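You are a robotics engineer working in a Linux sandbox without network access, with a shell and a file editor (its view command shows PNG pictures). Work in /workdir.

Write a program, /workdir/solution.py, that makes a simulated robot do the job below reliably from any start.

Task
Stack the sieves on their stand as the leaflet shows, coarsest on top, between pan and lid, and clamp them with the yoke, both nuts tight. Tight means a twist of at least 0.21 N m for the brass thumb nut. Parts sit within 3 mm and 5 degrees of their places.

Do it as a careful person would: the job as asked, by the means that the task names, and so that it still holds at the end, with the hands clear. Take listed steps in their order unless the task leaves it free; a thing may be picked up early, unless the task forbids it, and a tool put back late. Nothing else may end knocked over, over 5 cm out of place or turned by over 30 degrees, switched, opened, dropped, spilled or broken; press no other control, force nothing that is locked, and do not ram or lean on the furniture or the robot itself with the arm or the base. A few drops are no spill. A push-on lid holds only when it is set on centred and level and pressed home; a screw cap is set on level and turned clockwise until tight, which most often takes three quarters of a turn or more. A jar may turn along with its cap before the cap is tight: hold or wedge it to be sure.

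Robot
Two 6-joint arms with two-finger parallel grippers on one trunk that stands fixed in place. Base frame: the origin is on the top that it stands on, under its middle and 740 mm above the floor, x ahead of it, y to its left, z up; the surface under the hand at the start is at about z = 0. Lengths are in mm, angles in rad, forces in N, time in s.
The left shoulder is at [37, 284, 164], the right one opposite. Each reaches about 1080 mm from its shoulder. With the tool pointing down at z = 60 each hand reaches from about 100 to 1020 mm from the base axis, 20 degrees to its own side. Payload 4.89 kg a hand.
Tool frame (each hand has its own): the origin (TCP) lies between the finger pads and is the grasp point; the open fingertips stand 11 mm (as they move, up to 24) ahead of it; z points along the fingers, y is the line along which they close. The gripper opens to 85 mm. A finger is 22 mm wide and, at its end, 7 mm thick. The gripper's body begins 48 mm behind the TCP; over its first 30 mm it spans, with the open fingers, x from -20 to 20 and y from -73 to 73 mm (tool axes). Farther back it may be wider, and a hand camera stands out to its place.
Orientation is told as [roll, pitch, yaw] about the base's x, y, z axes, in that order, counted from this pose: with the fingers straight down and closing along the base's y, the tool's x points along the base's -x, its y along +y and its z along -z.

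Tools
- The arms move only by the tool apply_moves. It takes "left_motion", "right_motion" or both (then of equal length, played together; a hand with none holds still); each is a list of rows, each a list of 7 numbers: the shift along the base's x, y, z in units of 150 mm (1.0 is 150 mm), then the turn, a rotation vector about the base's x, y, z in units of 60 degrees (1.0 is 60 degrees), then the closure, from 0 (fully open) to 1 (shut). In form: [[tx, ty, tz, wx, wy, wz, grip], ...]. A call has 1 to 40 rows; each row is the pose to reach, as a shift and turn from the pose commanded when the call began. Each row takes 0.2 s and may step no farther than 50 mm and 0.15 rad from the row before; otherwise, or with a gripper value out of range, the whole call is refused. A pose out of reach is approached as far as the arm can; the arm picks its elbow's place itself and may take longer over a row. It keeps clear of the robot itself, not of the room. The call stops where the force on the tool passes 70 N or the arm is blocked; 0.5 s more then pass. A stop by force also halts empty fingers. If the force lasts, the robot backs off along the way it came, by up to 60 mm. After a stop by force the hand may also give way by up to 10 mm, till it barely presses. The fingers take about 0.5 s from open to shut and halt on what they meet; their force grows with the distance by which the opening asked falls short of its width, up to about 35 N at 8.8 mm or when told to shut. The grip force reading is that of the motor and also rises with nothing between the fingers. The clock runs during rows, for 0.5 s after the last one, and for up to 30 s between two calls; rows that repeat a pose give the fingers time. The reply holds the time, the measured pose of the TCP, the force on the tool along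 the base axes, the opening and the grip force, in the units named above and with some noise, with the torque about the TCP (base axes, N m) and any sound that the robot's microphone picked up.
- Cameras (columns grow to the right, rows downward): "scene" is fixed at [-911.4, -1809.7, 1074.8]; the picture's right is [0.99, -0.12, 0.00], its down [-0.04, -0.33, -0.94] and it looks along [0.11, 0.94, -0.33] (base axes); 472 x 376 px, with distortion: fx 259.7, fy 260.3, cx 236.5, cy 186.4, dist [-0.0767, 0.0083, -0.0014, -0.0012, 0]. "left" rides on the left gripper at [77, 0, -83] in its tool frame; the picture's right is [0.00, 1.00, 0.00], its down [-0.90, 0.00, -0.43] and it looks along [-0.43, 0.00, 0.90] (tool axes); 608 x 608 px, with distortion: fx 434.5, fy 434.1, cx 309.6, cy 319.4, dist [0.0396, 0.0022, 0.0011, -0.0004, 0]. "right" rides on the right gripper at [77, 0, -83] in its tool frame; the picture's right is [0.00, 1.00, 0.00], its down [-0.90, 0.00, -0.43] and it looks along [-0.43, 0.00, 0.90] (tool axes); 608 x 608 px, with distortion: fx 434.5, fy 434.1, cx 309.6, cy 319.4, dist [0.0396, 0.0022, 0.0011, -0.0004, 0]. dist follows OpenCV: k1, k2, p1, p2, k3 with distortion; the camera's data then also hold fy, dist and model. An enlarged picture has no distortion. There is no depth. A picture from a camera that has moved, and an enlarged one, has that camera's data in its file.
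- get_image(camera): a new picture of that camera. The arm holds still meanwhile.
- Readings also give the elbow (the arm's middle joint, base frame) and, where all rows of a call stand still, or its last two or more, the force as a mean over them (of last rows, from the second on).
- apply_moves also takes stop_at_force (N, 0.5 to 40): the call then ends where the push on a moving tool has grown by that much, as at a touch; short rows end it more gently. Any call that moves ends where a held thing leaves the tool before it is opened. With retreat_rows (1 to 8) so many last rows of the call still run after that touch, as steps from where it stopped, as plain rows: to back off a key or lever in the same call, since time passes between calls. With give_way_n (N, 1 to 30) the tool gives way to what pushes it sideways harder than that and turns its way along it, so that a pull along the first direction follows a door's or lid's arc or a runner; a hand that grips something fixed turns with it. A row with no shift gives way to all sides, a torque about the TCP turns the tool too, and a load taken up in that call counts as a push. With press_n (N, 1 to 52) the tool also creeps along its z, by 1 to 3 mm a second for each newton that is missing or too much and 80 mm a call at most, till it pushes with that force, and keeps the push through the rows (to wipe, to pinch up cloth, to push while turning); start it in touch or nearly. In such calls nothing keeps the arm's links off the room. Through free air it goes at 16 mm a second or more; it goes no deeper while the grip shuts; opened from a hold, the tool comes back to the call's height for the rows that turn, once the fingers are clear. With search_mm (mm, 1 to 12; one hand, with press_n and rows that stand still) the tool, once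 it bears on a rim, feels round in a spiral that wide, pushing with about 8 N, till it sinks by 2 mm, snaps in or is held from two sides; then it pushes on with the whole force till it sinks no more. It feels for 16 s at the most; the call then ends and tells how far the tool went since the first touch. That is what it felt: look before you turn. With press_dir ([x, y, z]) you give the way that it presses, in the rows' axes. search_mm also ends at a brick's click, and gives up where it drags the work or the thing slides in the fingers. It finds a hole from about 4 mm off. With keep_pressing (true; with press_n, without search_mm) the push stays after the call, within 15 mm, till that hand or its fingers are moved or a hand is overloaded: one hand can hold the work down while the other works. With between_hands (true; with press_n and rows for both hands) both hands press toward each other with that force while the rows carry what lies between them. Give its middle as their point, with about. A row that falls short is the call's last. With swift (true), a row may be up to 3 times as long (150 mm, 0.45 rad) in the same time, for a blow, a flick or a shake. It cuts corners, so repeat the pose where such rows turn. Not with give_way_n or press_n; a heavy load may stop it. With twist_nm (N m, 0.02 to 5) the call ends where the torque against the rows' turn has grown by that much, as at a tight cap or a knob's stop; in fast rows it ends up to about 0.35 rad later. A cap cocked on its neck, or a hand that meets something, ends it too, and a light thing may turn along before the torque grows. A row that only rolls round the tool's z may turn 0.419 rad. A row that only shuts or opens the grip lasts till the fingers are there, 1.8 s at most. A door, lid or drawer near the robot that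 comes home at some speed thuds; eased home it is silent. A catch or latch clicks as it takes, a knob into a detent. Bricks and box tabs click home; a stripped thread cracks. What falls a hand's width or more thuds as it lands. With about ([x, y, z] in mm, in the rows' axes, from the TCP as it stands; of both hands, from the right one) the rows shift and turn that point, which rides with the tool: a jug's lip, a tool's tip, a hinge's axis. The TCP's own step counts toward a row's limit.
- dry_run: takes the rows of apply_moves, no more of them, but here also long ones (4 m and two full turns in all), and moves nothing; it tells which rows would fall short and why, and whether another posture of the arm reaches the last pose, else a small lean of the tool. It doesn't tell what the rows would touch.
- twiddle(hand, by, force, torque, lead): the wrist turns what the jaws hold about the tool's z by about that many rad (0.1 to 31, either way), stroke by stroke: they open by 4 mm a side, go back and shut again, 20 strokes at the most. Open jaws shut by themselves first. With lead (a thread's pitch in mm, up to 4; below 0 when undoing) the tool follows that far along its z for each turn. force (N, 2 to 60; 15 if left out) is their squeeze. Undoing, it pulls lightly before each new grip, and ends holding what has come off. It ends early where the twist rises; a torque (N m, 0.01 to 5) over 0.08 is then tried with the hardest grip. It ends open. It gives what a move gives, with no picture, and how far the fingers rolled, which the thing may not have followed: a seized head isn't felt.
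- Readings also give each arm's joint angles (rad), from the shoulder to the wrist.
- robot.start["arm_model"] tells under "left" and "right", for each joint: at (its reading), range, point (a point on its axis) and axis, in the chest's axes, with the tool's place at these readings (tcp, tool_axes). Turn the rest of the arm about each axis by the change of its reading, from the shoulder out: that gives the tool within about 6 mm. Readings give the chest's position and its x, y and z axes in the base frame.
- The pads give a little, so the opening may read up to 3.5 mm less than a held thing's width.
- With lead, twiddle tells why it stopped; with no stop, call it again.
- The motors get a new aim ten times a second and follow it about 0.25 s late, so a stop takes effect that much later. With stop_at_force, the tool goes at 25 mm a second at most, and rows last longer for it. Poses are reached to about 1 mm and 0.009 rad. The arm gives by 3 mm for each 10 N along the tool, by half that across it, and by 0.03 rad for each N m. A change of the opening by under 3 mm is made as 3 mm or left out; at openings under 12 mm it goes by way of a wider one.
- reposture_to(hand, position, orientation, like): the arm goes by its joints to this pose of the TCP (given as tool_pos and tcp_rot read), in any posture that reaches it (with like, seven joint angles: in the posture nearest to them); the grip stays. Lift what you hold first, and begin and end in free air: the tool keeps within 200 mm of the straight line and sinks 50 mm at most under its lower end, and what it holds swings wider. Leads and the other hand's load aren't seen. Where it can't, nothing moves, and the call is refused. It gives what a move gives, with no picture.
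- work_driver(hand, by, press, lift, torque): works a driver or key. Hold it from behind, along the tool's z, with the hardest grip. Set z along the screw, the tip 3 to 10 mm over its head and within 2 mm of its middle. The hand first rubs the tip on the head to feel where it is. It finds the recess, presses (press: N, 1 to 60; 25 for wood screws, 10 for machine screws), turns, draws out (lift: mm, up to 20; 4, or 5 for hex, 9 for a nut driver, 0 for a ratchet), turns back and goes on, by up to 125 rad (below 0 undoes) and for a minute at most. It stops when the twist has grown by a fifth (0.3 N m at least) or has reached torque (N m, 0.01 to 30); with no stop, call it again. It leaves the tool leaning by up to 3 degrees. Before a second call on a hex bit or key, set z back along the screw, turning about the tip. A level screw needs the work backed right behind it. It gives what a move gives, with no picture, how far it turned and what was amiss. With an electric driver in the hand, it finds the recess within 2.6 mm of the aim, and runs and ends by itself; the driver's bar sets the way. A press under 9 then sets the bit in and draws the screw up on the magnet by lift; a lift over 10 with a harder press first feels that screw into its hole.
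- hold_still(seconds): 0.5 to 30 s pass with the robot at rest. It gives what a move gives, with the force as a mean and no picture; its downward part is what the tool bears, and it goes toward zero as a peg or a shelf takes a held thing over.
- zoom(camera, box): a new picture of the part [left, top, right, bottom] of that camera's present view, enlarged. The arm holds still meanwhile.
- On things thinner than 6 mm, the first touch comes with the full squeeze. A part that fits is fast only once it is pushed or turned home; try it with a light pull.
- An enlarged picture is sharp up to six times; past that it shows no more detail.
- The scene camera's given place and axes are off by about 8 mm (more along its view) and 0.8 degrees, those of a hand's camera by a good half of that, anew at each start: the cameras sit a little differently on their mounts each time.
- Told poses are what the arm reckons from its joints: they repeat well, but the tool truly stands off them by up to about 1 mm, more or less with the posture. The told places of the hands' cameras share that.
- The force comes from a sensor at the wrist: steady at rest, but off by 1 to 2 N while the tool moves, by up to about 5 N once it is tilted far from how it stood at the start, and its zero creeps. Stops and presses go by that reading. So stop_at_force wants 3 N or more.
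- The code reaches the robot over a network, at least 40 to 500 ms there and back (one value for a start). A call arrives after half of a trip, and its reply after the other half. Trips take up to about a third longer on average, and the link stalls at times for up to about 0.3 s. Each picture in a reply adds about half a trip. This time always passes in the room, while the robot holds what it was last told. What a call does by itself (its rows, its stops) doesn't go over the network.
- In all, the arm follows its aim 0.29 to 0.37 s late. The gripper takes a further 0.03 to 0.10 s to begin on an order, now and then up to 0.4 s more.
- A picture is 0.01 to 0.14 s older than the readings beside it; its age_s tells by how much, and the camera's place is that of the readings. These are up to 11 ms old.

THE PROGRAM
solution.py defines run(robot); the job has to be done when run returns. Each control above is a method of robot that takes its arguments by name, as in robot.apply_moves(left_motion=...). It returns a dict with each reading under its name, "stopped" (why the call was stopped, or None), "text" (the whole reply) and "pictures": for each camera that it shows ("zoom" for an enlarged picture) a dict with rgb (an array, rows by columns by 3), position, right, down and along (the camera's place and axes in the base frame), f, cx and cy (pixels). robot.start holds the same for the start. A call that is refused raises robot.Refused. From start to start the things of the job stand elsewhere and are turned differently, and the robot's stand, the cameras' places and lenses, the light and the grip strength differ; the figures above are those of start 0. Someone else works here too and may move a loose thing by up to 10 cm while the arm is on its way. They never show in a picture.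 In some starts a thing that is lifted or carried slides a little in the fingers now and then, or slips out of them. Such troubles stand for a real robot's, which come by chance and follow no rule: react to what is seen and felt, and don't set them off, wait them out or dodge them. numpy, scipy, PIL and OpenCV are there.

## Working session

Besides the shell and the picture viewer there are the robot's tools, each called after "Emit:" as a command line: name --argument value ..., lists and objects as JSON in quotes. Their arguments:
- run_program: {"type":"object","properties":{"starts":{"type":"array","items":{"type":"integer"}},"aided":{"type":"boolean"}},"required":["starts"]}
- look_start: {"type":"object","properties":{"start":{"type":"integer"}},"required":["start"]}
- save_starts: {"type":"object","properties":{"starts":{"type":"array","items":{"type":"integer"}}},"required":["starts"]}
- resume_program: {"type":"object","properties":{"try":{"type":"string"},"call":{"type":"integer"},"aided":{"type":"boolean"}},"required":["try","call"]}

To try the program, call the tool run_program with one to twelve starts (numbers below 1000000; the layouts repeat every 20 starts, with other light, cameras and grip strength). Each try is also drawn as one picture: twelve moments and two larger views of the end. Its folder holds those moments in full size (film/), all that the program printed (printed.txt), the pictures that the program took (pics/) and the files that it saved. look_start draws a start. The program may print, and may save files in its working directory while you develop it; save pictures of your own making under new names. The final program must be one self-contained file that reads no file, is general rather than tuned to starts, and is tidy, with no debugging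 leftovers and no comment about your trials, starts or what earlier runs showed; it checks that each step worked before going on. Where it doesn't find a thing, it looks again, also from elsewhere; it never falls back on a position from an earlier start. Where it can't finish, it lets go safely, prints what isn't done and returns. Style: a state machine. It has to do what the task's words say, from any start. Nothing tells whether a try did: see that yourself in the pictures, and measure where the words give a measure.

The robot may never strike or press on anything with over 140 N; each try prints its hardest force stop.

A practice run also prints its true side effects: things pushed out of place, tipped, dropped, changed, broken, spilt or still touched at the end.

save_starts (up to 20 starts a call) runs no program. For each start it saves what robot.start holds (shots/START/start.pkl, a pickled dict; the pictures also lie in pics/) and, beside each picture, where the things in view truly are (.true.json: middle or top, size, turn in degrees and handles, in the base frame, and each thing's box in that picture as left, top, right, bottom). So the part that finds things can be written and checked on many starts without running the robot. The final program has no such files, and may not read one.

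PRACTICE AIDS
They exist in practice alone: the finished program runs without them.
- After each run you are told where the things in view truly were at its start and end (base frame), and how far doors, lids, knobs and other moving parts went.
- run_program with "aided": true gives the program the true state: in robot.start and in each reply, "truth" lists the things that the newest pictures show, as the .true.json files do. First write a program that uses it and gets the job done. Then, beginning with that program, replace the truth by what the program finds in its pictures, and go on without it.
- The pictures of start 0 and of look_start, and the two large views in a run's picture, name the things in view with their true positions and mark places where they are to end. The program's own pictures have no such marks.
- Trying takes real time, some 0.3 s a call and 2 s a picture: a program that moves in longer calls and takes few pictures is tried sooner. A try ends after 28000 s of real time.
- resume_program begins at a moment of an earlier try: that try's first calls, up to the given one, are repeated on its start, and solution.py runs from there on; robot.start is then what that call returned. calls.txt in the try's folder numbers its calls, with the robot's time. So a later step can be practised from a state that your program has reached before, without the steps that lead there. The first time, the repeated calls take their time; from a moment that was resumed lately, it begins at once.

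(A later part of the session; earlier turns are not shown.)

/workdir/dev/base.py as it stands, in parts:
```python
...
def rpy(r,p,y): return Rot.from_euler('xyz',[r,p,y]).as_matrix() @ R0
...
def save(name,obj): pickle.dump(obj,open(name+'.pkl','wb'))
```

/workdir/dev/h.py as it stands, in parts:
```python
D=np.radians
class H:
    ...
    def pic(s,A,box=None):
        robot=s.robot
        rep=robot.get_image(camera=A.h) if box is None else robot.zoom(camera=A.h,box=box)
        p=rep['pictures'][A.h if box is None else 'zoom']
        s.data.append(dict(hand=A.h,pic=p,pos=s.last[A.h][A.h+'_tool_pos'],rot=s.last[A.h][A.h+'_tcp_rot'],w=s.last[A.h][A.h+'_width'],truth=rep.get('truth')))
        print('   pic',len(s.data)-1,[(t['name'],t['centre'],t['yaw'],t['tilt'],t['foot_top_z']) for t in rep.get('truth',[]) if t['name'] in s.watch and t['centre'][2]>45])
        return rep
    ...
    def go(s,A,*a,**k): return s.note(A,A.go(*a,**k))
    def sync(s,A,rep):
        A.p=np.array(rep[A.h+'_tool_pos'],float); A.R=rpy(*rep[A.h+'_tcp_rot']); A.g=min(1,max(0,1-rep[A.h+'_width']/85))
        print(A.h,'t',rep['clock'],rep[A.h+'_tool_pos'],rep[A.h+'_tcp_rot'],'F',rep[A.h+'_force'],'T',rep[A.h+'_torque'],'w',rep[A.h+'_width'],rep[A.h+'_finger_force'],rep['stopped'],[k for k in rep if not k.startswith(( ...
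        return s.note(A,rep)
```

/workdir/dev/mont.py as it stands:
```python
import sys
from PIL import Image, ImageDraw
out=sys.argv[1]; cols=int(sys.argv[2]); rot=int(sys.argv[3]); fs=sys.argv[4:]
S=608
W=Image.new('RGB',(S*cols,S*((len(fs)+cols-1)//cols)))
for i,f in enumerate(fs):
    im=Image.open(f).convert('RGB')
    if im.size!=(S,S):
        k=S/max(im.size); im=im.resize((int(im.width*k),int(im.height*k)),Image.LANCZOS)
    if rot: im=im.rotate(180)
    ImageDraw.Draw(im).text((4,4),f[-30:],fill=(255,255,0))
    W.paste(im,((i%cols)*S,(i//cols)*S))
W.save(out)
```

View /workdir/pics/m1.png

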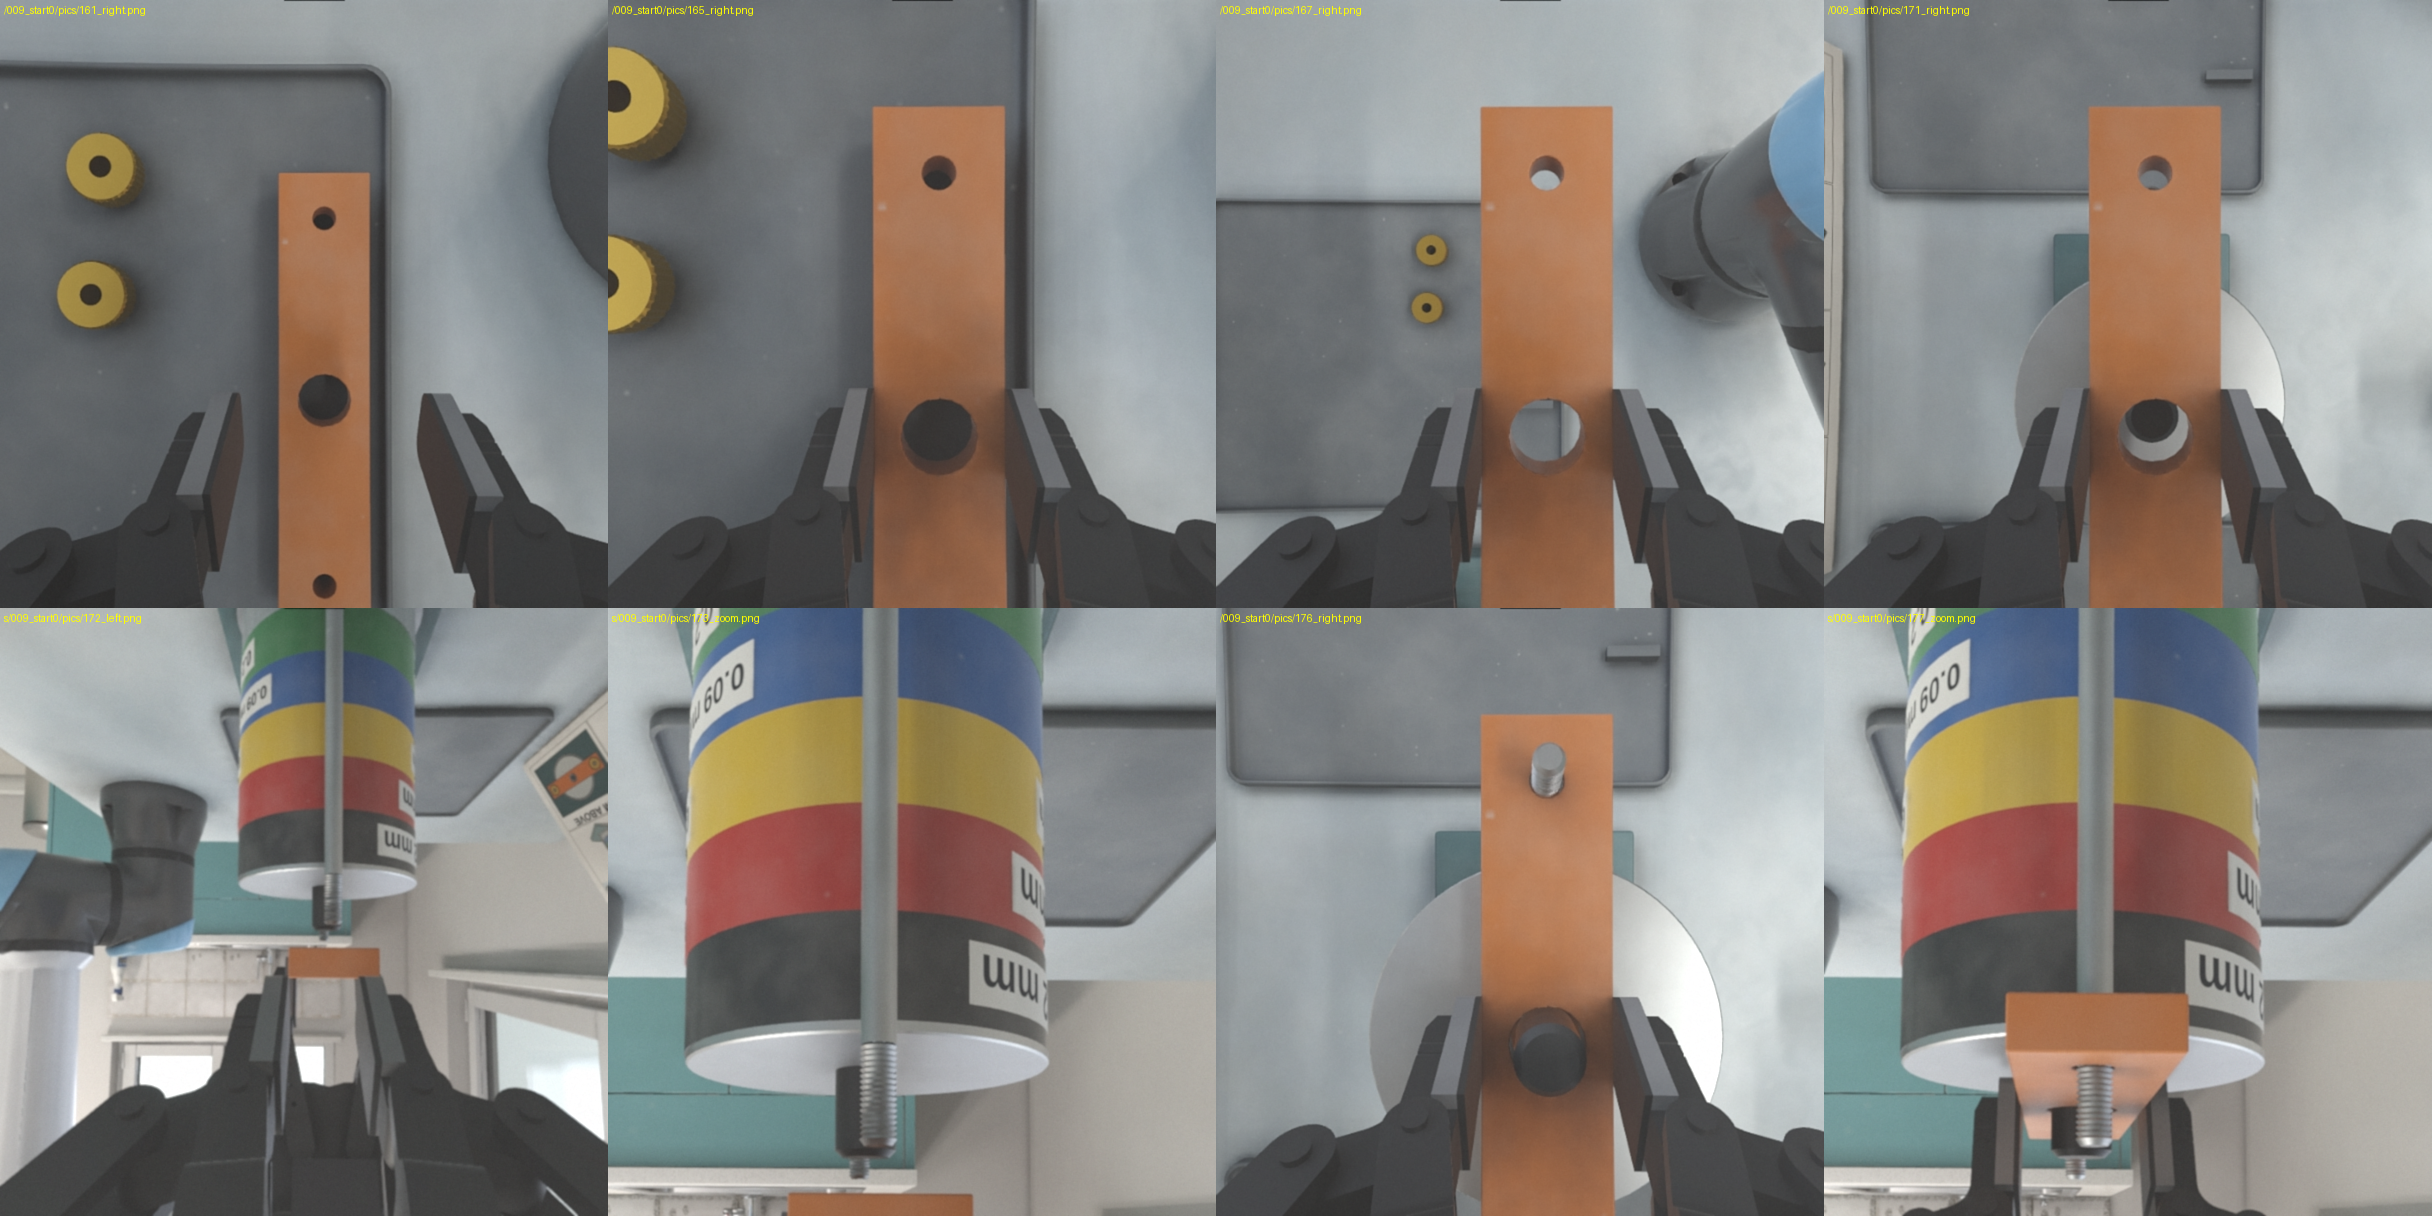

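```bash
cd /workdir; tail -1 runs/009_start0/calls.txt; cat dev/base.py dev/h.py > solution.py; cat >> solution.py <<'EOF'
def run(robot):
    h=H(robot); L,R,go,pic=h.L,h.R,h.go,h.pic
    S=np.array([304.05,-40.3])
    h.watch=('brass thumb nut',)
    go(R,g=0.42,hold=2); go(R,R.p+[0,0,70]); go(R,[326.35,-356.8,300],rpy(0,0,D(30)),g=0.5)
    go(L,[400,30,300]); go(L,[400,20,265],Rot.from_euler('z',D(-35)).as_matrix()@L.R)
    go(R,[326.35,-356.8,80],hold=1); pic(R); go(R,[326.35,-356.8,32],step=15,hold=1); go(R,g=1,hold=2); pic(R)
    go(R,[326.35,-356.8,290]); pic(R); go(R,[S[0],S[1]-72,290]); go(R,[S[0],S[1]-72,275],hold=2); pic(R); go(R,[S[0],S[1]-72,260],hold=2); pic(R); pic(L); pic(L,[200,200,400,400])
    go(R,[S[0],S[1]-72,240],step=1,stop_at_force=5); pic(R); pic(L,[200,200,400,400])
    for k in range(4):
        r=h.sync(R,robot.twiddle(hand='right',by=[6.3,31,31,31][k],lead=1.25,force=20,torque=0.3)); pic(L,[200,200,400,400])
    go(R,R.p+[0,0,50]); pic(R); pic(L,[200,200,400,400])
    save('data',h.data)
EOF
```

```text
147 195.0 s zoom
```

Emit:
resume_program --try "009_start0" --call 147 --aided true

```text
start 0: the program ran to its end; ended at 396 s after 33 calls; force stops 0; side effects: none; picture: runs/010_start0/film.png
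truly, at the start (base frame, mm): sieve stand middle [305.0, -40.0, 112.0], turned -90.0 degrees; receiver pan middle [327.0, -247.0, 22.0], turned -90.0 degrees; blue sieve middle [437.0, 303.0, 22.0], turned -120.0 degrees; green sieve middle [461.0, -247.0, 22.0], turned -103.0 degrees; yellow sieve middle [297.0, 167.0, 22.0], turned -86.0 degrees; red sieve middle [437.0, 167.0, 22.0], turned -69.0 degrees; black sieve middle [297.0, 303.0, 22.0], turned -52.0 degrees; sieve lid middle [461.0, -383.0, 23.0], turned -90.0 degrees; clamp yoke middle [234.0, -315.0, 17.0], turned -90.0 degrees; sieve stack leaflet middle [647.0, -81.0, 133.0], turned -91.0 degrees; sieve tray middle [365.0, 235.0, 5.0], turned -90.0 degrees; sieve clamp tray middle [365.0, -315.0, 6.0], turned -90.0 degrees
truly, at the end (base frame, mm): sieve stand middle [305.0, -40.0, 112.0], turned -90.0 degrees; receiver pan middle [304.0, -40.0, 41.0], turned -90.0 degrees; blue sieve middle [304.0, -41.0, 94.0], turned -120.0 degrees; green sieve middle [304.0, -41.0, 67.0], turned -104.0 degrees; yellow sieve middle [304.0, -40.0, 121.0], turned -87.0 degrees; red sieve middle [304.0, -40.0, 148.0], turned -70.0 degrees; black sieve middle [304.0, -40.0, 175.0], turned -52.0 degrees; sieve lid middle [305.0, -40.0, 203.0], turned -90.0 degrees; clamp yoke middle [305.0, -41.0, 205.0], turned -90.0 degrees; brass thumb nut middle [305.0, -112.0, 215.0], turned 180.0 degrees; brass thumb nut middle [323.0, -408.0, 12.0], turned 80.0 degrees; sieve stack leaflet middle [647.0, -81.0, 133.0], turned -91.0 degrees; sieve tray middle [365.0, 235.0, 5.0], turned -90.0 degrees; sieve clamp tray middle [365.0, -315.0, 6.0], turned -90.0 degrees
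truly, parts that move: card tray right outer wall turns from 90 (shut) to 0 (open) degrees: 0 at the start, 0 to 0 on the way, 0 at the end; card tray right inner wall turns from 90 (shut) to 0 (open) degrees: 0 at the start, 0 to 0 on the way, 0 at the end; card tray right back ear turns from 90 (shut) to 0 (open) degrees: 0 at the start, 0 to 0 on the way, 0 at the end
] [-0.005, 0.0, 0.527] F [0.1, 0.4, -0.5] T [-0.07, 0.01, 0.01] w 27.7 35.0 None []
   pic 4 [('brass thumb nut', [305.0, -112.0, 240.0], 90.0, 1, [232.0, 248.0])]
   pic 5 [('brass thumb nut', [305.0, -112.0, 240.0], 90.0, 1, [232.0, 248.0])]
   pic 6 [('brass thumb nut', [305.0, -112.0, 240.0], 90.0, 1, [232.0, 248.0])]
right go [ 304.  -112.3  240. ] -> [303.9, -112.2, 243.5] [-0.003, 0.0, 0.527] F [0.1, 0.9, 0.5] T [-0.09, 0.05, 0.0] w 27.7 34.7 stopped in row 20 (right hand): the force on the tool changed by as much as was asked; the commanded pose now lies on the row's line, as far along as the tool got []
   pic 7 [('brass thumb nut', [305.0, -112.0, 223.0], 91.0, 0, [215.0, 231.0])]
   pic 8 [('brass thumb nut', [305.0, -112.0, 223.0], 91.0, 0, [215.0, 231.0])]
right t 247.5 [303.9, -111.8, 242.6] [-0.012, -0.009, 0.504] F [-0.2, 0.1, 0.0] T [-0.02, -0.03, 0.01] w 41.4 0.1 None ['stopped', 'text', 'clock', 'fingers rolled', 'strokes', 'truth', 'pictures']
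   TEXT ['fingers rolled: 6.301', 'strokes: 4']
   pic 9 [('brass thumb nut', [305.0, -112.0, 222.0], 92.0, 0, [214.0, 230.0])]
right t 310.1 [304.0, -112.2, 238.5] [0.003, -0.002, -2.123] F [0.2, 0.3, 0.3] T [-0.04, 0.01, 0.0] w 42.2 0.1 None ['stopped', 'text', 'clock', 'fingers rolled', 'strokes', 'truth', 'pictures']
   TEXT ['fingers rolled: 18.326', 'strokes: 7']
   pic 10 [('brass thumb nut', [305.0, -112.0, 218.0], 131.0, 0, [210.0, 226.0])]
right t 370.0 [304.2, -112.1, 235.3] [-0.005, -0.014, -2.126] F [0.4, 0.1, 0.3] T [-0.03, 0.04, 0.02] w 40.7 0.0 None ['stopped', 'text', 'clock', 'fingers rolled', 'strokes', 'truth', 'pictures']
   TEXT ['fingers rolled: 15.708', 'strokes: 6']
   pic 11 [('brass thumb nut', [305.0, -112.0, 215.0], -49.0, 0, [207.0, 223.0])]
right t 394.4 [304.1, -112.0, 234.9] [-0.009, 0.002, -0.251] F [0.3, 0.4, 0.2] T [-0.05, 0.06, 0.01] w 40.7 0.0 the twist at the wrist rose to the torque asked for ['stopped', 'text', 'clock', 'fingers rolled', 'strokes', 'truth', 'pictures']
   TEXT ['fingers rolled: 1.85', 'strokes: 3', 'stopped: the twist at the wrist rose to the torque asked for']
   pic 12 [('brass thumb nut', [305.0, -112.0, 215.0], 180.0, 0, [207.0, 223.0])]
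right go [ 304.1 -112.   284.9] -> [303.8, -111.9, 285.1] [-0.007, 0.002, -0.251] F [0.0, 0.4, -0.3] T [-0.07, 0.0, 0.0] w 40.7 0.3 None []
   pic 13 [('brass thumb nut', [305.0, -112.0, 215.0], 180.0, 0, [207.0, 223.0])]
   pic 14 [('brass thumb nut', [305.0, -112.0, 215.0], 180.0, 0, [207.0, 223.0])]
```

```bash
cd /workdir; P=runs/010_start0/pics; ls $P | grep png | tr '\n' ' '; python3 dev/mont.py pics/m1.png 4 0 $(ls $P/*.png | tail -12 | grep -v left | head -8)
```

```text
179_zoom.png 186_right.png 190_right.png 192_right.png 195_right.png 197_right.png 198_left.png 199_zoom.png 202_right.png 203_zoom.png 206_zoom.png 209_zoom.png 212_zoom.png 215_zoom.png 217_right.png 218_zoom.png 
```

View /workdir/pics/m1.png

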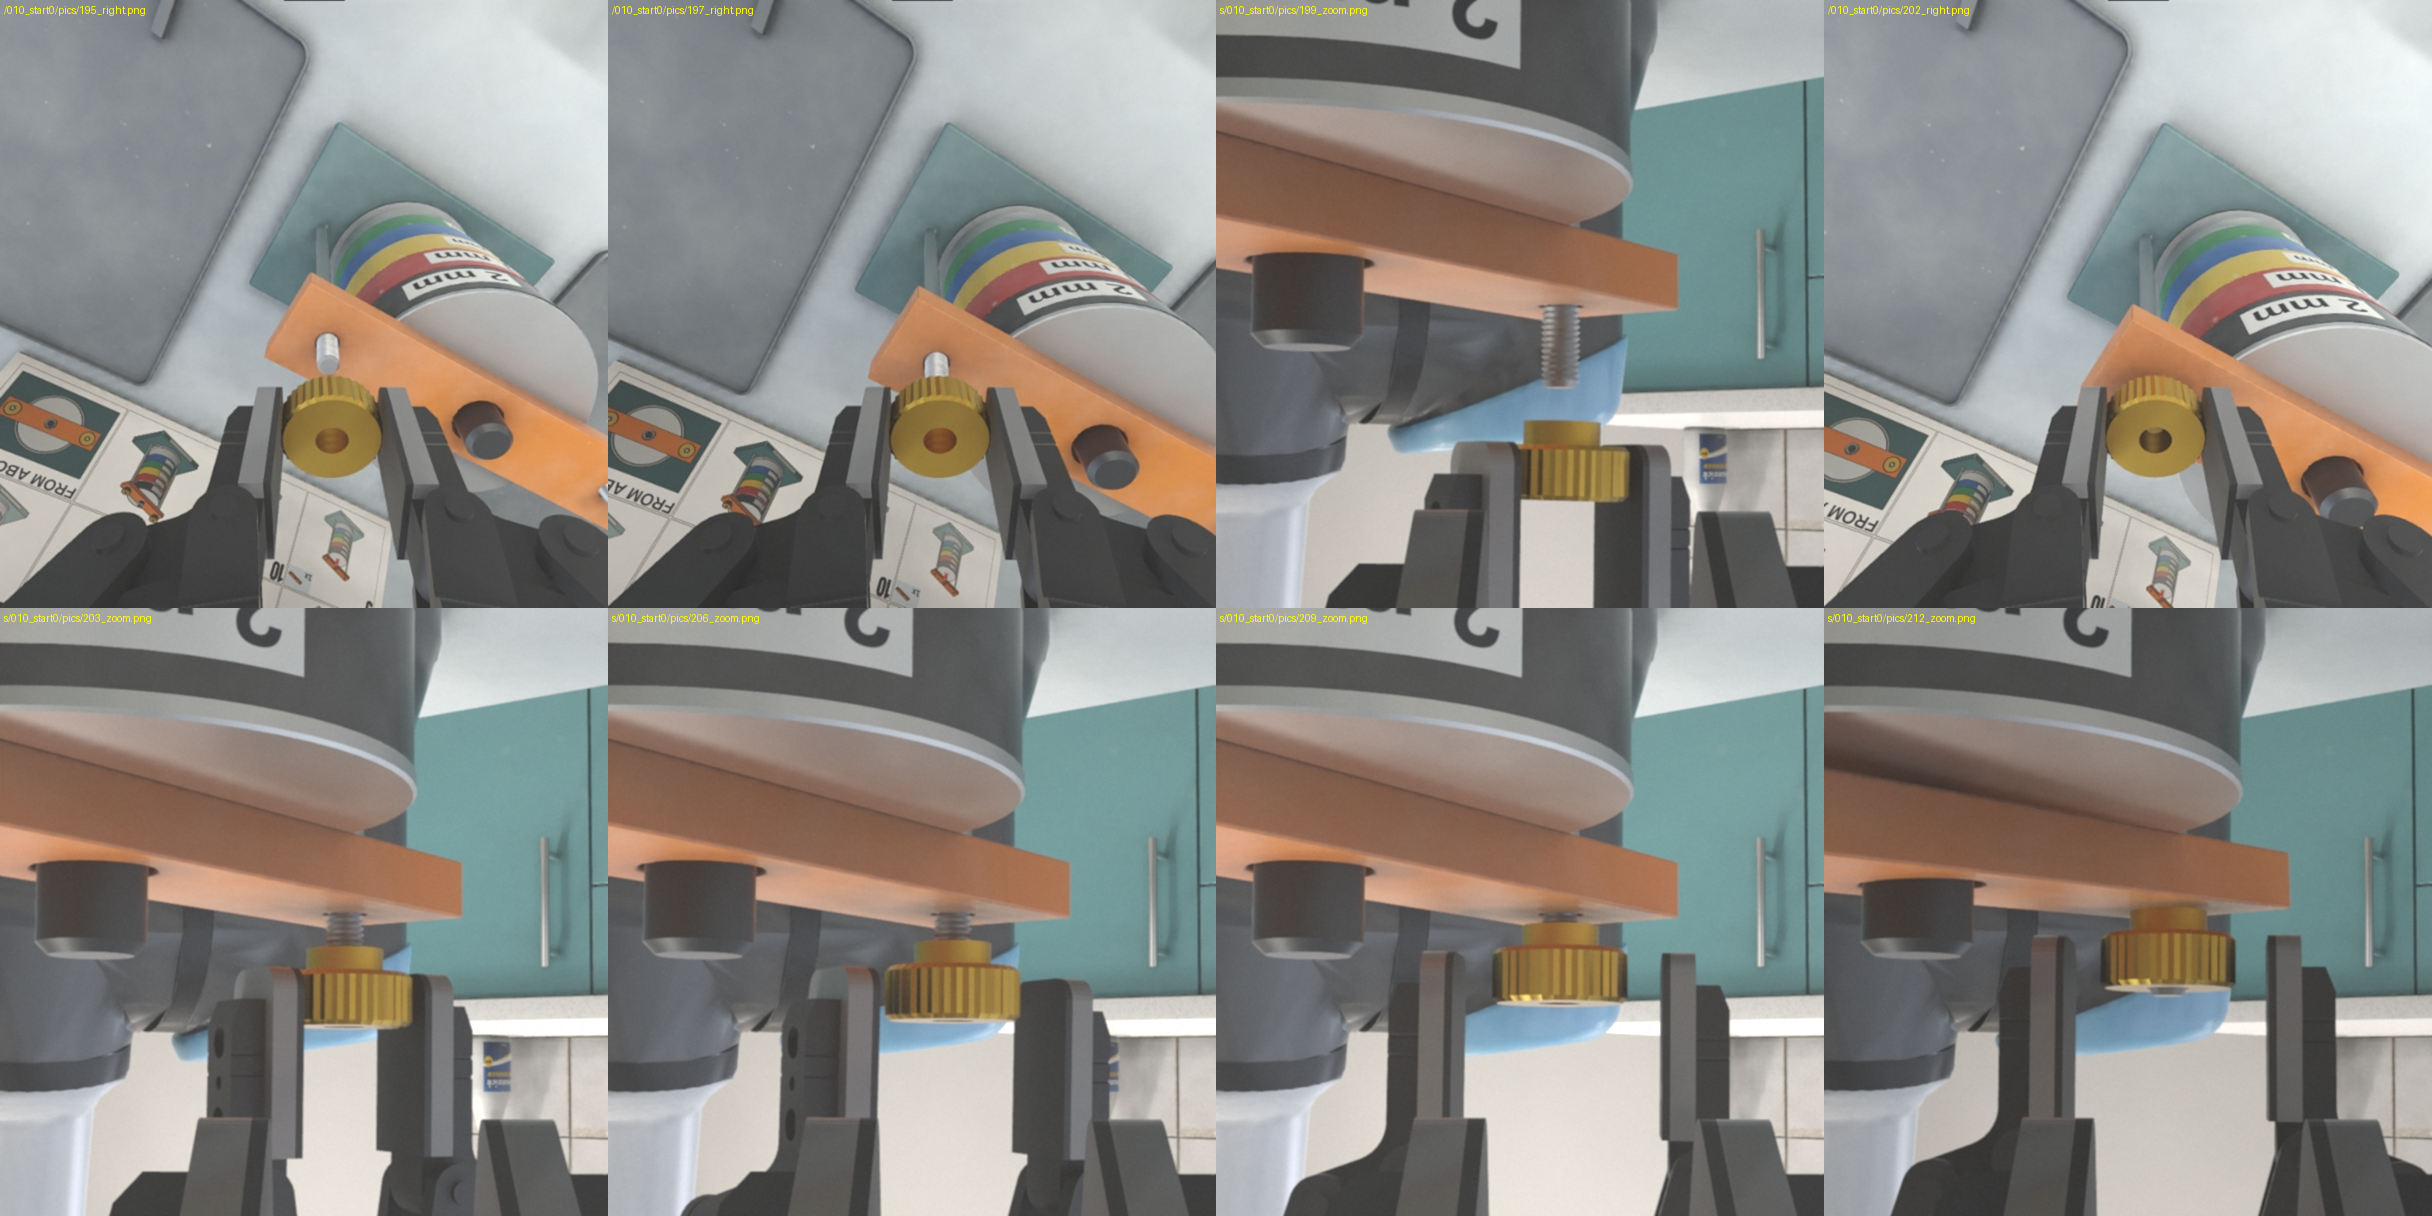

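```bash
cd /workdir; tail -12 runs/010_start0/calls.txt; cat dev/base.py dev/h.py > solution.py; cat >> solution.py <<'EOF'
def run(robot):
    h=H(robot); L,R,go,pic=h.L,h.R,h.go,h.pic
    S=np.array([304.05,-40.3])
    h.watch=('brass thumb nut','clamp yoke')
    def tw(by,tq):
        return h.sync(R,robot.twiddle(hand='right',by=by,lead=1.25,force=20,torque=tq))
    tw(8,0.3); zA=R.p[2]; pic(L,[200,200,400,400])
    go(R,R.p+[0,0,60]); go(R,[322.4,-407.75,300],rpy(0,0,D(-60)),g=0.5); go(R,None,rpy(0,0,D(30)))
    go(R,[322.4,-407.75,80],hold=1); go(R,[322.4,-407.75,32],step=15,hold=1); go(R,g=1,hold=2)
    go(R,[322.4,-407.75,290]); go(L,[420,200,330]); go(R,[S[0],S[1]+72,290]); go(R,[S[0],S[1]+72,260],hold=2); pic(R)
    go(R,[S[0],S[1]+72,240],step=1,stop_at_force=5); pic(R)
    n=0
    while n<32:
        r=tw(32.6-n if 32.6-n<31 else 31,0.3); n+=r['fingers rolled']
        if r['stopped']: break
    pic(R)
    def curve(n):
        go(R,None,rpy(0,0,D(45))); go(R,None,rpy(0,0,D(150)))
        go(R,g=1,hold=3); r0=robot.hold_still(seconds=0.5)['right_torque'][2]
        for k in range(n):
            r=R.r.apply_moves(right_motion=[[0,0,-1.25*0.1*i/6.283/150,0,0,-0.1*i/1.0472,1] for i in (1,2,3,3)])
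            print('   ',round(0.3*(k+1),1),r['right_torque'],r['right_force'],r['right_tcp_rot'][2],r['right_tool_pos'][2])
            if abs(r['right_torque'][2]-r0)>0.15: break
        h.sync(R,r); go(R,g=0.5,hold=2); pic(R)
    curve(14)
    z=R.p[2]; go(R,R.p+[0,0,50]); go(R,[S[0],S[1]-72,290]); go(R,[S[0],S[1]-72,zA],step=15)
    curve(14)
    save('data',h.data)
EOF
```

```text
169 219.3 s zoom
170 247.5 s twiddle
171 247.5 s zoom
172 310.1 s twiddle
173 310.1 s zoom
174 370.0 s twiddle
175 370.0 s zoom
176 394.4 s twiddle
177 394.4 s zoom
178 395.5 s apply_moves
179 395.5 s get_image
180 395.6 s zoom
```

Emit:
resume_program --try "010_start0" --call 173 --aided true

```text
start 0: the program ran to its end; ended at 560 s after 61 calls; force stops 0; side effects: none; picture: runs/011_start0/film.png
truly, at the start (base frame, mm): sieve stand middle [305.0, -40.0, 112.0], turned -90.0 degrees; receiver pan middle [327.0, -247.0, 22.0], turned -90.0 degrees; blue sieve middle [437.0, 303.0, 22.0], turned -120.0 degrees; green sieve middle [461.0, -247.0, 22.0], turned -103.0 degrees; yellow sieve middle [297.0, 167.0, 22.0], turned -86.0 degrees; red sieve middle [437.0, 167.0, 22.0], turned -69.0 degrees; black sieve middle [297.0, 303.0, 22.0], turned -52.0 degrees; sieve lid middle [461.0, -383.0, 23.0], turned -90.0 degrees; clamp yoke middle [234.0, -315.0, 17.0], turned -90.0 degrees; sieve stack leaflet middle [647.0, -81.0, 133.0], turned -91.0 degrees; sieve tray middle [365.0, 235.0, 5.0], turned -90.0 degrees; sieve clamp tray middle [365.0, -315.0, 6.0], turned -90.0 degrees
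truly, at the end (base frame, mm): sieve stand middle [305.0, -40.0, 112.0], turned -90.0 degrees; receiver pan middle [304.0, -40.0, 41.0], turned -90.0 degrees; blue sieve middle [304.0, -41.0, 95.0], turned -120.0 degrees; green sieve middle [304.0, -41.0, 68.0], turned -104.0 degrees; yellow sieve middle [304.0, -40.0, 122.0], turned -87.0 degrees; red sieve middle [304.0, -40.0, 149.0], turned -70.0 degrees; black sieve middle [304.0, -40.0, 176.0], turned -52.0 degrees; sieve lid middle [305.0, -40.0, 204.0], turned -90.0 degrees; clamp yoke middle [305.0, -40.0, 202.0], turned -90.0 degrees; brass thumb nut middle [305.0, -112.0, 216.0], turned 160.0 degrees; sieve clamp tray middle [365.0, -315.0, 6.0], turned -90.0 degrees; sieve tray middle [365.0, 235.0, 5.0], turned -90.0 degrees; sieve stack leaflet middle [647.0, -81.0, 133.0], turned -91.0 degrees
truly, parts that move: card tray right outer wall turns from 90 (shut) to 0 (open) degrees: 0 at the start, 0 to 0 on the way, 0 at the end; card tray right inner wall turns from 90 (shut) to 0 (open) degrees: 0 at the start, 0 to 0 on the way, 0 at the end; card tray right back ear turns from 90 (shut) to 0 (open) degrees: 0 at the start, 0 to 0 on the way, 0 at the end
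 34.6 None ['stopped', 'text', 'clock', 'truth', 'pictures']
right go [304.4  31.9 236.6] -> [304.4, 31.9, 236.6] [-0.002, -0.005, -1.576] F [0.7, 0.5, 0.3] T [-0.07, 0.1, 0.02] w 42.9 0.1 None []
   pic 4 [('clamp yoke', [305.0, -40.0, 202.0], -90.0, 0, [196.0, 208.0]), ('brass thumb nut', [305.0, -112.0, 217.0], 32.0, 0, [209.0, 225.0]), ('brass thumb nut', [305.0, 32.0, 216.0], 125.0, 0, [208.0, 224.0])]
right go [304.4  31.9 286.6] -> [305.5, 31.6, 286.2] [0.002, -0.002, -1.576] F [0.4, 0.7, 0.3] T [-0.11, 0.06, 0.01] w 42.9 0.2 None []
right go [ 304.  -112.3  290. ] -> [305.0, -112.1, 289.8] [0.002, 0.003, -1.576] F [0.2, 0.3, 0.8] T [-0.06, 0.04, -0.01] w 42.9 0.0 None []
right go [ 304.  -112.3  236.6] -> [305.4, -111.9, 236.4] [0.0, -0.002, -1.576] F [0.6, 0.5, 0.3] T [-0.09, 0.08, 0.01] w 42.9 0.1 None []
right go [ 304.  -112.3  236.6] -> [305.3, -111.8, 236.2] [0.002, 0.002, 0.784] F [0.2, 0.4, 0.5] T [-0.06, 0.03, 0.01] w 42.9 0.0 None []
right go [ 304.  -112.3  236.6] -> [305.3, -112.4, 235.9] [0.007, 0.001, 2.613] F [0.3, 0.4, 0.4] T [-0.07, 0.04, 0.01] w 42.9 0.0 None []
right go [ 304.  -112.3  236.6] -> [305.3, -112.5, 236.0] [0.007, 0.001, 2.613] F [0.3, 0.8, 0.5] T [-0.19, 0.08, 0.0] w 27.7 34.2 None []
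    0.3 [-0.26, 0.15, 0.03] [-0.1, -3.8, 0.5] 2.314 236.0
    0.6 [-0.06, -0.02, 0.03] [-1.3, -4.3, 0.8] 2.013 236.0
    0.9 [-0.11, 0.03, 0.02] [-0.6, -3.9, 0.4] 1.712 235.9
    1.2 [-0.1, -0.01, 0.03] [-4.5, -3.5, 1.2] 1.415 235.8
    1.5 [-0.14, 0.05, 0.02] [-3.9, -3.3, 1.3] 1.118 235.7
    1.8 [-0.21, 0.07, 0.01] [-2.8, -3.3, 1.1] 0.812 235.6
    2.1 [-0.15, 0.03, 0.03] [-3.3, 0.8, 0.7] 0.512 235.7
    2.4 [0.02, 0.19, 0.02] [-3.1, 0.1, 1.0] 0.213 235.6
    2.7 [-0.06, 0.0, 0.02] [-3.8, 0.5, 1.0] -0.086 235.6
    3.0 [-0.01, 0.0, 0.02] [-3.7, 0.5, 0.5] -0.386 235.5
    3.3 [-0.07, 0.18, 0.03] [-3.1, 0.8, 0.8] -0.686 235.5
    3.6 [-0.07, 0.22, 0.02] [-3.0, 0.9, 0.8] -0.983 235.4
    3.9 [-0.1, 0.0, 0.03] [-3.9, 1.2, 0.5] -1.282 235.3
    4.2 [-0.05, 0.32, 0.02] [-3.2, 0.9, 0.9] -1.586 235.3
right t 558.8 [304.0, -112.4, 235.3] [0.0, 0.002, -1.586] F [-3.2, 0.9, 0.9] T [-0.05, 0.32, 0.02] w 27.0 32.1 None ['stopped', 'text', 'clock', 'truth', 'pictures']
right go [ 304.  -112.4  235.3] -> [305.1, -112.6, 235.3] [0.0, 0.002, -1.586] F [0.4, 0.7, 0.4] T [-0.11, 0.06, 0.01] w 42.9 0.1 None []
   pic 5 [('clamp yoke', [305.0, -40.0, 202.0], -90.0, 0, [196.0, 208.0]), ('brass thumb nut', [305.0, -112.0, 216.0], 160.0, 0, [208.0, 224.0])]
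```

```bash
cd /workdir; grep -v "^right go\|^left go" runs/011_start0/printed.txt | cut -c1-230
```

```text
right t 347.6 [304.1, -112.0, 236.6] [0.002, -0.012, -0.705] F [0.0, 0.2, 0.2] T [-0.02, -0.02, 0.0] w 40.7 0.1 None ['stopped', 'text', 'clock', 'fingers rolled', 'strokes', 'truth', 'pictures']
   TEXT ['fingers rolled: 7.994', 'strokes: 4']
   pic 0 [('clamp yoke', [305.0, -40.0, 202.0], -90.0, 0, [196.0, 208.0]), ('brass thumb nut', [305.0, -112.0, 217.0], 32.0, 0, [209.0, 225.0])]
   pic 1 [('clamp yoke', [305.0, -40.0, 202.0], -90.0, 0, [196.0, 208.0]), ('brass thumb nut', [305.0, -112.0, 217.0], 32.0, 0, [209.0, 225.0]), ('brass thumb nut', [305.0, 32.0, 240.0], 80.0, 1, [232.0, 249.0])]
   pic 2 [('clamp yoke', [305.0, -40.0, 202.0], -90.0, 0, [196.0, 208.0]), ('brass thumb nut', [305.0, -112.0, 217.0], 32.0, 0, [209.0, 225.0]), ('brass thumb nut', [305.0, 32.0, 223.0], 79.0, 0, [215.0, 231.0])]
right t 434.1 [304.2, 31.4, 240.1] [0.0, 0.0, -1.752] F [-0.1, 0.6, 0.4] T [-0.08, -0.01, 0.02] w 41.4 0.1 None ['stopped', 'text', 'clock', 'fingers rolled', 'strokes', 'truth', 'pictures']
   TEXT ['fingers rolled: 17.977', 'strokes: 7']
right t 493.4 [304.8, 32.7, 237.9] [-0.012, -0.01, -0.67] F [0.3, 0.7, 0.4] T [-0.11, 0.04, 0.01] w 42.2 0.0 None ['stopped', 'text', 'clock', 'fingers rolled', 'strokes', 'truth', 'pictures']
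   TEXT ['fingers rolled: 14.626', 'strokes: 6']
   pic 3 [('clamp yoke', [305.0, -40.0, 202.0], -90.0, 0, [196.0, 208.0]), ('brass thumb nut', [305.0, -112.0, 217.0], 32.0, 0, [209.0, 225.0]), ('brass thumb nut', [305.0, 32.0, 217.0], -2.0, 0, [209.0, 225.0])]
    0.3 [-0.06, 0.05, 0.03] [-0.5, -3.8, 0.8] 2.328 237.5
    0.6 [-0.19, 0.16, 0.03] [0.4, -2.8, 0.7] 2.023 237.4
    0.9 [-0.05, 0.06, 0.01] [-3.5, -3.2, 1.3] 1.729 237.3
    1.2 [-0.15, 0.11, -0.02] [-2.8, -1.5, 1.1] 1.426 237.7
    1.5 [-0.13, 0.02, 0.03] [-3.1, -2.5, 1.0] 1.129 237.6
    1.8 [-0.07, 0.11, 0.04] [-3.1, -2.8, 1.6] 0.82 237.5
    2.1 [-0.13, -0.02, 0.03] [-3.6, 1.5, 0.8] 0.522 237.4
    2.4 [-0.07, 0.04, 0.02] [-3.2, 0.8, 0.9] 0.225 237.4
    2.7 [-0.06, 0.02, 0.03] [-3.3, 1.0, 0.7] -0.075 237.3
    3.0 [0.0, 0.0, 0.03] [-3.5, 0.5, 1.0] -0.379 237.2
    3.3 [-0.07, 0.05, 0.02] [-3.1, 0.8, 0.8] -0.677 237.2
    3.6 [-0.01, 0.24, 0.04] [-2.6, 0.7, 0.5] -0.974 236.7
    3.9 [-0.07, 0.09, 0.03] [-3.5, 0.3, 3.4] -1.277 236.7
    4.2 [-0.09, 0.35, 0.04] [-2.7, 0.8, 3.1] -1.576 236.6
right t 522.6 [304.4, 31.9, 236.6] [-0.002, -0.005, -1.576] F [-2.7, 0.8, 3.1] T [-0.09, 0.35, 0.04] w 27.0 34.6 None ['stopped', 'text', 'clock', 'truth', 'pictures']
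   pic 4 [('clamp yoke', [305.0, -40.0, 202.0], -90.0, 0, [196.0, 208.0]), ('brass thumb nut', [305.0, -112.0, 217.0], 32.0, 0, [209.0, 225.0]), ('brass thumb nut', [305.0, 32.0, 216.0], 125.0, 0, [208.0, 224.0])]
    0.3 [-0.26, 0.15, 0.03] [-0.1, -3.8, 0.5] 2.314 236.0
    0.6 [-0.06, -0.02, 0.03] [-1.3, -4.3, 0.8] 2.013 236.0
    0.9 [-0.11, 0.03, 0.02] [-0.6, -3.9, 0.4] 1.712 235.9
    1.2 [-0.1, -0.01, 0.03] [-4.5, -3.5, 1.2] 1.415 235.8
    1.5 [-0.14, 0.05, 0.02] [-3.9, -3.3, 1.3] 1.118 235.7
    1.8 [-0.21, 0.07, 0.01] [-2.8, -3.3, 1.1] 0.812 235.6
    2.1 [-0.15, 0.03, 0.03] [-3.3, 0.8, 0.7] 0.512 235.7
    2.4 [0.02, 0.19, 0.02] [-3.1, 0.1, 1.0] 0.213 235.6
    2.7 [-0.06, 0.0, 0.02] [-3.8, 0.5, 1.0] -0.086 235.6
    3.0 [-0.01, 0.0, 0.02] [-3.7, 0.5, 0.5] -0.386 235.5
    3.3 [-0.07, 0.18, 0.03] [-3.1, 0.8, 0.8] -0.686 235.5
    3.6 [-0.07, 0.22, 0.02] [-3.0, 0.9, 0.8] -0.983 235.4
    3.9 [-0.1, 0.0, 0.03] [-3.9, 1.2, 0.5] -1.282 235.3
    4.2 [-0.05, 0.32, 0.02] [-3.2, 0.9, 0.9] -1.586 235.3
right t 558.8 [304.0, -112.4, 235.3] [0.0, 0.002, -1.586] F [-3.2, 0.9, 0.9] T [-0.05, 0.32, 0.02] w 27.0 32.1 None ['stopped', 'text', 'clock', 'truth', 'pictures']
   pic 5 [('clamp yoke', [305.0, -40.0, 202.0], -90.0, 0, [196.0, 208.0]), ('brass thumb nut', [305.0, -112.0, 216.0], 160.0, 0, [208.0, 224.0])]
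```

```bash
cd /workdir; tail -1 runs/011_start0/calls.txt; cat dev/base.py dev/h.py > solution.py; cat >> solution.py <<'EOF'
def run(robot):
    h=H(robot); L,R,go,pic=h.L,h.R,h.go,h.pic
    S=np.array([304.05,-40.3])
    h.watch=('brass thumb nut','clamp yoke')
    def curve(n,lim,st=0.1):
        go(R,None,rpy(0,0,D(45))); go(R,None,rpy(0,0,D(150)))
        go(R,g=1,hold=3); r0=robot.hold_still(seconds=0.5)['right_torque'][2]
        out=[]
        for k in range(n):
            r=R.r.apply_moves(right_motion=[[0,0,-1.25*st*i/6.283/150,0,0,-st*i/1.0472,1] for i in (1,1,1)])
            out.append((round(2.618-r['right_tcp_rot'][2],2),round(r['right_torque'][2]-r0,2)))
            t=[l for l in r['text'].split('\n') if not l.startswith(('left','right','chest','clock'))]
            if t: out.append(t)
            if abs(r['right_torque'][2]-r0)>lim: break
        print('CURVE',out)
        h.sync(R,r); go(R,g=0.5,hold=2); pic(R)
    def to(s):
        go(R,R.p+[0,0,50]); go(R,[S[0],S[1]+s*72,290]); go(R,[S[0],S[1]+s*72,236],step=15)
    curve(28,0.3,0.15); to(1); curve(28,0.3,0.15); to(-1); curve(40,0.45); to(1); curve(40,1.2)
    save('data',h.data)
EOF
```

```text
234 560.3 s get_image
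```

Emit:
resume_program --try "011_start0" --call 234 --aided true

```text
start 0: the program ran to its end; ended at 715 s after 111 calls; force stops 0; side effects: none; picture: runs/012_start0/film.png
truly, at the start (base frame, mm): sieve stand middle [305.0, -40.0, 112.0], turned -90.0 degrees; receiver pan middle [327.0, -247.0, 22.0], turned -90.0 degrees; blue sieve middle [437.0, 303.0, 22.0], turned -120.0 degrees; green sieve middle [461.0, -247.0, 22.0], turned -103.0 degrees; yellow sieve middle [297.0, 167.0, 22.0], turned -86.0 degrees; red sieve middle [437.0, 167.0, 22.0], turned -69.0 degrees; black sieve middle [297.0, 303.0, 22.0], turned -52.0 degrees; sieve lid middle [461.0, -383.0, 23.0], turned -90.0 degrees; clamp yoke middle [234.0, -315.0, 17.0], turned -90.0 degrees; sieve stack leaflet middle [647.0, -81.0, 133.0], turned -91.0 degrees; sieve tray middle [365.0, 235.0, 5.0], turned -90.0 degrees; sieve clamp tray middle [365.0, -315.0, 6.0], turned -90.0 degrees
truly, at the end (base frame, mm): sieve stand middle [305.0, -40.0, 112.0], turned -90.0 degrees; receiver pan middle [304.0, -40.0, 40.0], turned -90.0 degrees; blue sieve middle [304.0, -41.0, 94.0], turned -120.0 degrees; green sieve middle [304.0, -41.0, 67.0], turned -104.0 degrees; yellow sieve middle [304.0, -40.0, 121.0], turned -87.0 degrees; red sieve middle [304.0, -40.0, 148.0], turned -70.0 degrees; black sieve middle [304.0, -40.0, 175.0], turned -52.0 degrees; sieve lid middle [305.0, -40.0, 203.0], turned -90.0 degrees; clamp yoke middle [305.0, -40.0, 202.0], turned -90.0 degrees; brass thumb nut middle [305.0, -112.0, 216.0], turned -2.0 degrees; brass thumb nut middle [305.0, 32.0, 216.0], turned -2.0 degrees; sieve tray middle [365.0, 235.0, 5.0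], turned -90.0 degrees; sieve stack leaflet middle [647.0, -81.0, 133.0], turned -91.0 degrees; sieve clamp tray middle [365.0, -315.0, 6.0], turned -90.0 degrees
truly, parts that move: card tray right outer wall turns from 90 (shut) to 0 (open) degrees: 0 at the start, 0 to 0 on the way, 0 at the end; card tray right inner wall turns from 90 (shut) to 0 (open) degrees: 0 at the start, 0 to 0 on the way, 0 at the end; card tray right back ear turns from 90 (shut) to 0 (open) degrees: 0 at the start, 0 to 0 on the way, 0 at the end
236.3] [0.002, -0.004, 2.601] F [0.7, 0.3, 0.5] T [-0.17, 0.1, -0.08] w 27.4 34.4 None []
CURVE [(0.1, 0.3), (0.2, 0.56)]
right t 647.2 [303.9, -111.8, 236.3] [0.002, -0.003, 2.417] F [0.1, 0.2, 0.3] T [0.05, -0.14, 0.4] w 27.4 34.4 None ['stopped', 'text', 'clock', 'truth', 'pictures']
right go [ 303.9 -111.8  236.3] -> [303.9, -111.8, 236.3] [0.001, -0.003, 2.408] F [0.3, 0.0, 0.2] T [-0.01, 0.03, 0.0] w 42.2 0.1 None []
   pic 2 [('clamp yoke', [305.0, -40.0, 202.0], -90.0, 0, [196.0, 208.0]), ('brass thumb nut', [305.0, -112.0, 216.0], -2.0, 0, [208.0, 224.0]), ('brass thumb nut', [305.0, 32.0, 216.0], 32.0, 0, [208.0, 224.0])]
right go [ 303.9 -111.8  286.3] -> [303.9, -112.4, 286.5] [0.0, -0.003, 2.408] F [0.2, 0.3, 0.2] T [-0.05, 0.02, -0.01] w 42.2 0.1 None []
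right go [304.   31.7 290. ] -> [303.3, 31.4, 290.0] [0.005, 0.0, 2.409] F [0.5, 0.2, 0.4] T [-0.03, 0.06, -0.02] w 42.2 0.1 None []
right go [304.   31.7 236. ] -> [303.6, 31.2, 235.9] [0.004, -0.003, 2.409] F [0.2, 0.2, 0.5] T [-0.05, 0.02, -0.01] w 42.2 0.1 None []
right go [304.   31.7 236. ] -> [303.6, 31.1, 235.7] [0.0, -0.002, 0.771] F [0.4, 0.1, 0.6] T [-0.04, 0.06, 0.0] w 42.2 0.0 None []
right go [304.   31.7 236. ] -> [303.5, 31.0, 235.9] [0.0, 0.002, 2.608] F [0.7, 0.1, -0.1] T [-0.04, 0.1, 0.0] w 42.2 0.0 None []
right go [304.   31.7 236. ] -> [303.8, 31.7, 236.3] [-0.003, 0.002, 2.606] F [2.8, 4.4, 0.1] T [-0.14, 0.09, -0.08] w 27.7 35.0 None []
CURVE [(0.11, 0.01), (0.2, 0.38), (0.3, 0.39), (0.4, 0.46), (0.5, 0.47), (0.6, 0.46), (0.7, 0.31), (0.8, 0.3), (0.91, 0.22), (1.01, 0.13), (1.11, 0.08), (1.2, 0.25), (1.3, 0.52), (1.4, 0.3), (1.5, 0.43), (1.61, 0.32), (1.71, 0.24), (1.81, 0.01), (1.91, 0.2), (2.0, 0.42), (2.1, 0.28), (2.2, 0.24), (2.3, 0.19), (2.41, -0.02), (2.51, 0.07), (2.6, 0.3), (2.7, 0.53), (2.8, 0.44), (2.9, 0.26), (3.01, 0.26), (3.11, 0.15), (3.21, 0.09), (3.3, 0.48), (3.4, 0.38), (3.51, 0.39), (3.61, 0.27), (3.71, 0.19), (3.81, 0.06), (3.9, 0.3), (4.0, 0.4)]
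right t 712.3 [304.4, 31.3, 236.7] [0.003, 0.005, -1.382] F [4.2, 1.3, 0.5] T [-0.03, 0.21, 0.32] w 27.4 35.2 None ['stopped', 'text', 'clock', 'truth', 'pictures']
right go [304.4  31.3 236.7] -> [304.4, 31.3, 236.7] [0.004, 0.005, -1.393] F [0.2, 0.3, -0.1] T [-0.06, 0.02, 0.0] w 42.6 0.0 None []
   pic 3 [('clamp yoke', [305.0, -40.0, 202.0], -90.0, 0, [196.0, 208.0]), ('brass thumb nut', [305.0, -112.0, 216.0], -2.0, 0, [208.0, 224.0]), ('brass thumb nut', [305.0, 32.0, 216.0], -2.0, 0, [208.0, 224.0])]
```

```bash
cd /workdir; grep "CURVE\|pic " runs/012_start0/printed.txt | cut -c1-900
```

```text
CURVE [(0.15, 0.03), (0.3, 0.03), (0.44, 0.05), (0.59, 0.05), (0.74, 0.06), (0.9, 0.06), (1.04, 0.07), (1.19, 0.07), (1.35, 0.12), (1.49, 0.12), (1.64, 0.13), (1.79, 0.15), (1.94, 0.16), (2.09, 0.19), (2.24, 0.2), (2.39, 0.21), (2.54, 0.25), (2.69, 0.23), (2.84, 0.09), (3.0, -0.05), (3.14, 0.29), (3.29, 0.34)]
   pic 0 [('clamp yoke', [305.0, -40.0, 202.0], -90.0, 0, [195.0, 208.0]), ('brass thumb nut', [305.0, -112.0, 216.0], -1.0, 0, [207.0, 224.0]), ('brass thumb nut', [305.0, 32.0, 216.0], 125.0, 0, [208.0, 224.0])]
CURVE [(0.15, 0.1), (0.31, 0.13), (0.46, 0.11), (0.61, 0.12), (0.76, 0.11), (0.9, 0.11), (1.05, 0.19), (1.2, 0.15), (1.36, 0.09), (1.51, -0.01), (1.66, -0.07), (1.8, 0.23), (1.95, 0.29), (2.1, 0.35)]
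   pic 1 [('clamp yoke', [305.0, -40.0, 202.0], -90.0, 0, [196.0, 208.0]), ('brass thumb nut', [305.0, -112.0, 216.0], -1.0, 0, [208.0, 224.0]), ('brass thumb nut', [305.0, 32.0, 216.0], 32.0, 0, [208.0, 224.0])]
CURVE [(0.1, 0.3), (0.2, 0.56)]
   pic 2 [('clamp yoke', [305.0, -40.0, 202.0], -90.0, 0, [196.0, 208.0]), ('brass thumb nut', [305.0, -112.0, 216.0], -2.0, 0, [208.0, 224.0]), ('brass thumb nut', [305.0, 32.0, 216.0], 32.0, 0, [208.0, 224.0])]
CURVE [(0.11, 0.01), (0.2, 0.38), (0.3, 0.39), (0.4, 0.46), (0.5, 0.47), (0.6, 0.46), (0.7, 0.31), (0.8, 0.3), (0.91, 0.22), (1.01, 0.13), (1.11, 0.08), (1.2, 0.25), (1.3, 0.52), (1.4, 0.3), (1.5, 0.43), (1.61, 0.32), (1.71, 0.24), (1.81, 0.01), (1.91, 0.2), (2.0, 0.42), (2.1, 0.28), (2.2, 0.24), (2.3, 0.19), (2.41, -0.02), (2.51, 0.07), (2.6, 0.3), (2.7, 0.53), (2.8, 0.44), (2.9, 0.26), (3.01, 0.26), (3.11, 0.15), (3.21, 0.09), (3.3, 0.48), (3.4, 0.38), (3.51, 0.39), (3.61, 0.27), (3.71, 0.19), (3.81, 0.06), (3.9, 0.3), (4.0, 0.4)]
   pic 3 [('clamp yoke', [305.0, -40.0, 202.0], -90.0, 0, [196.0, 208.0]), ('brass thumb nut', [305.0, -112.0, 216.0], -2.0, 0, [208.0, 224.0]), ('brass thumb nut', [305.0, 32.0, 216.0], -2.0, 0, [208.0, 224.0])]
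```

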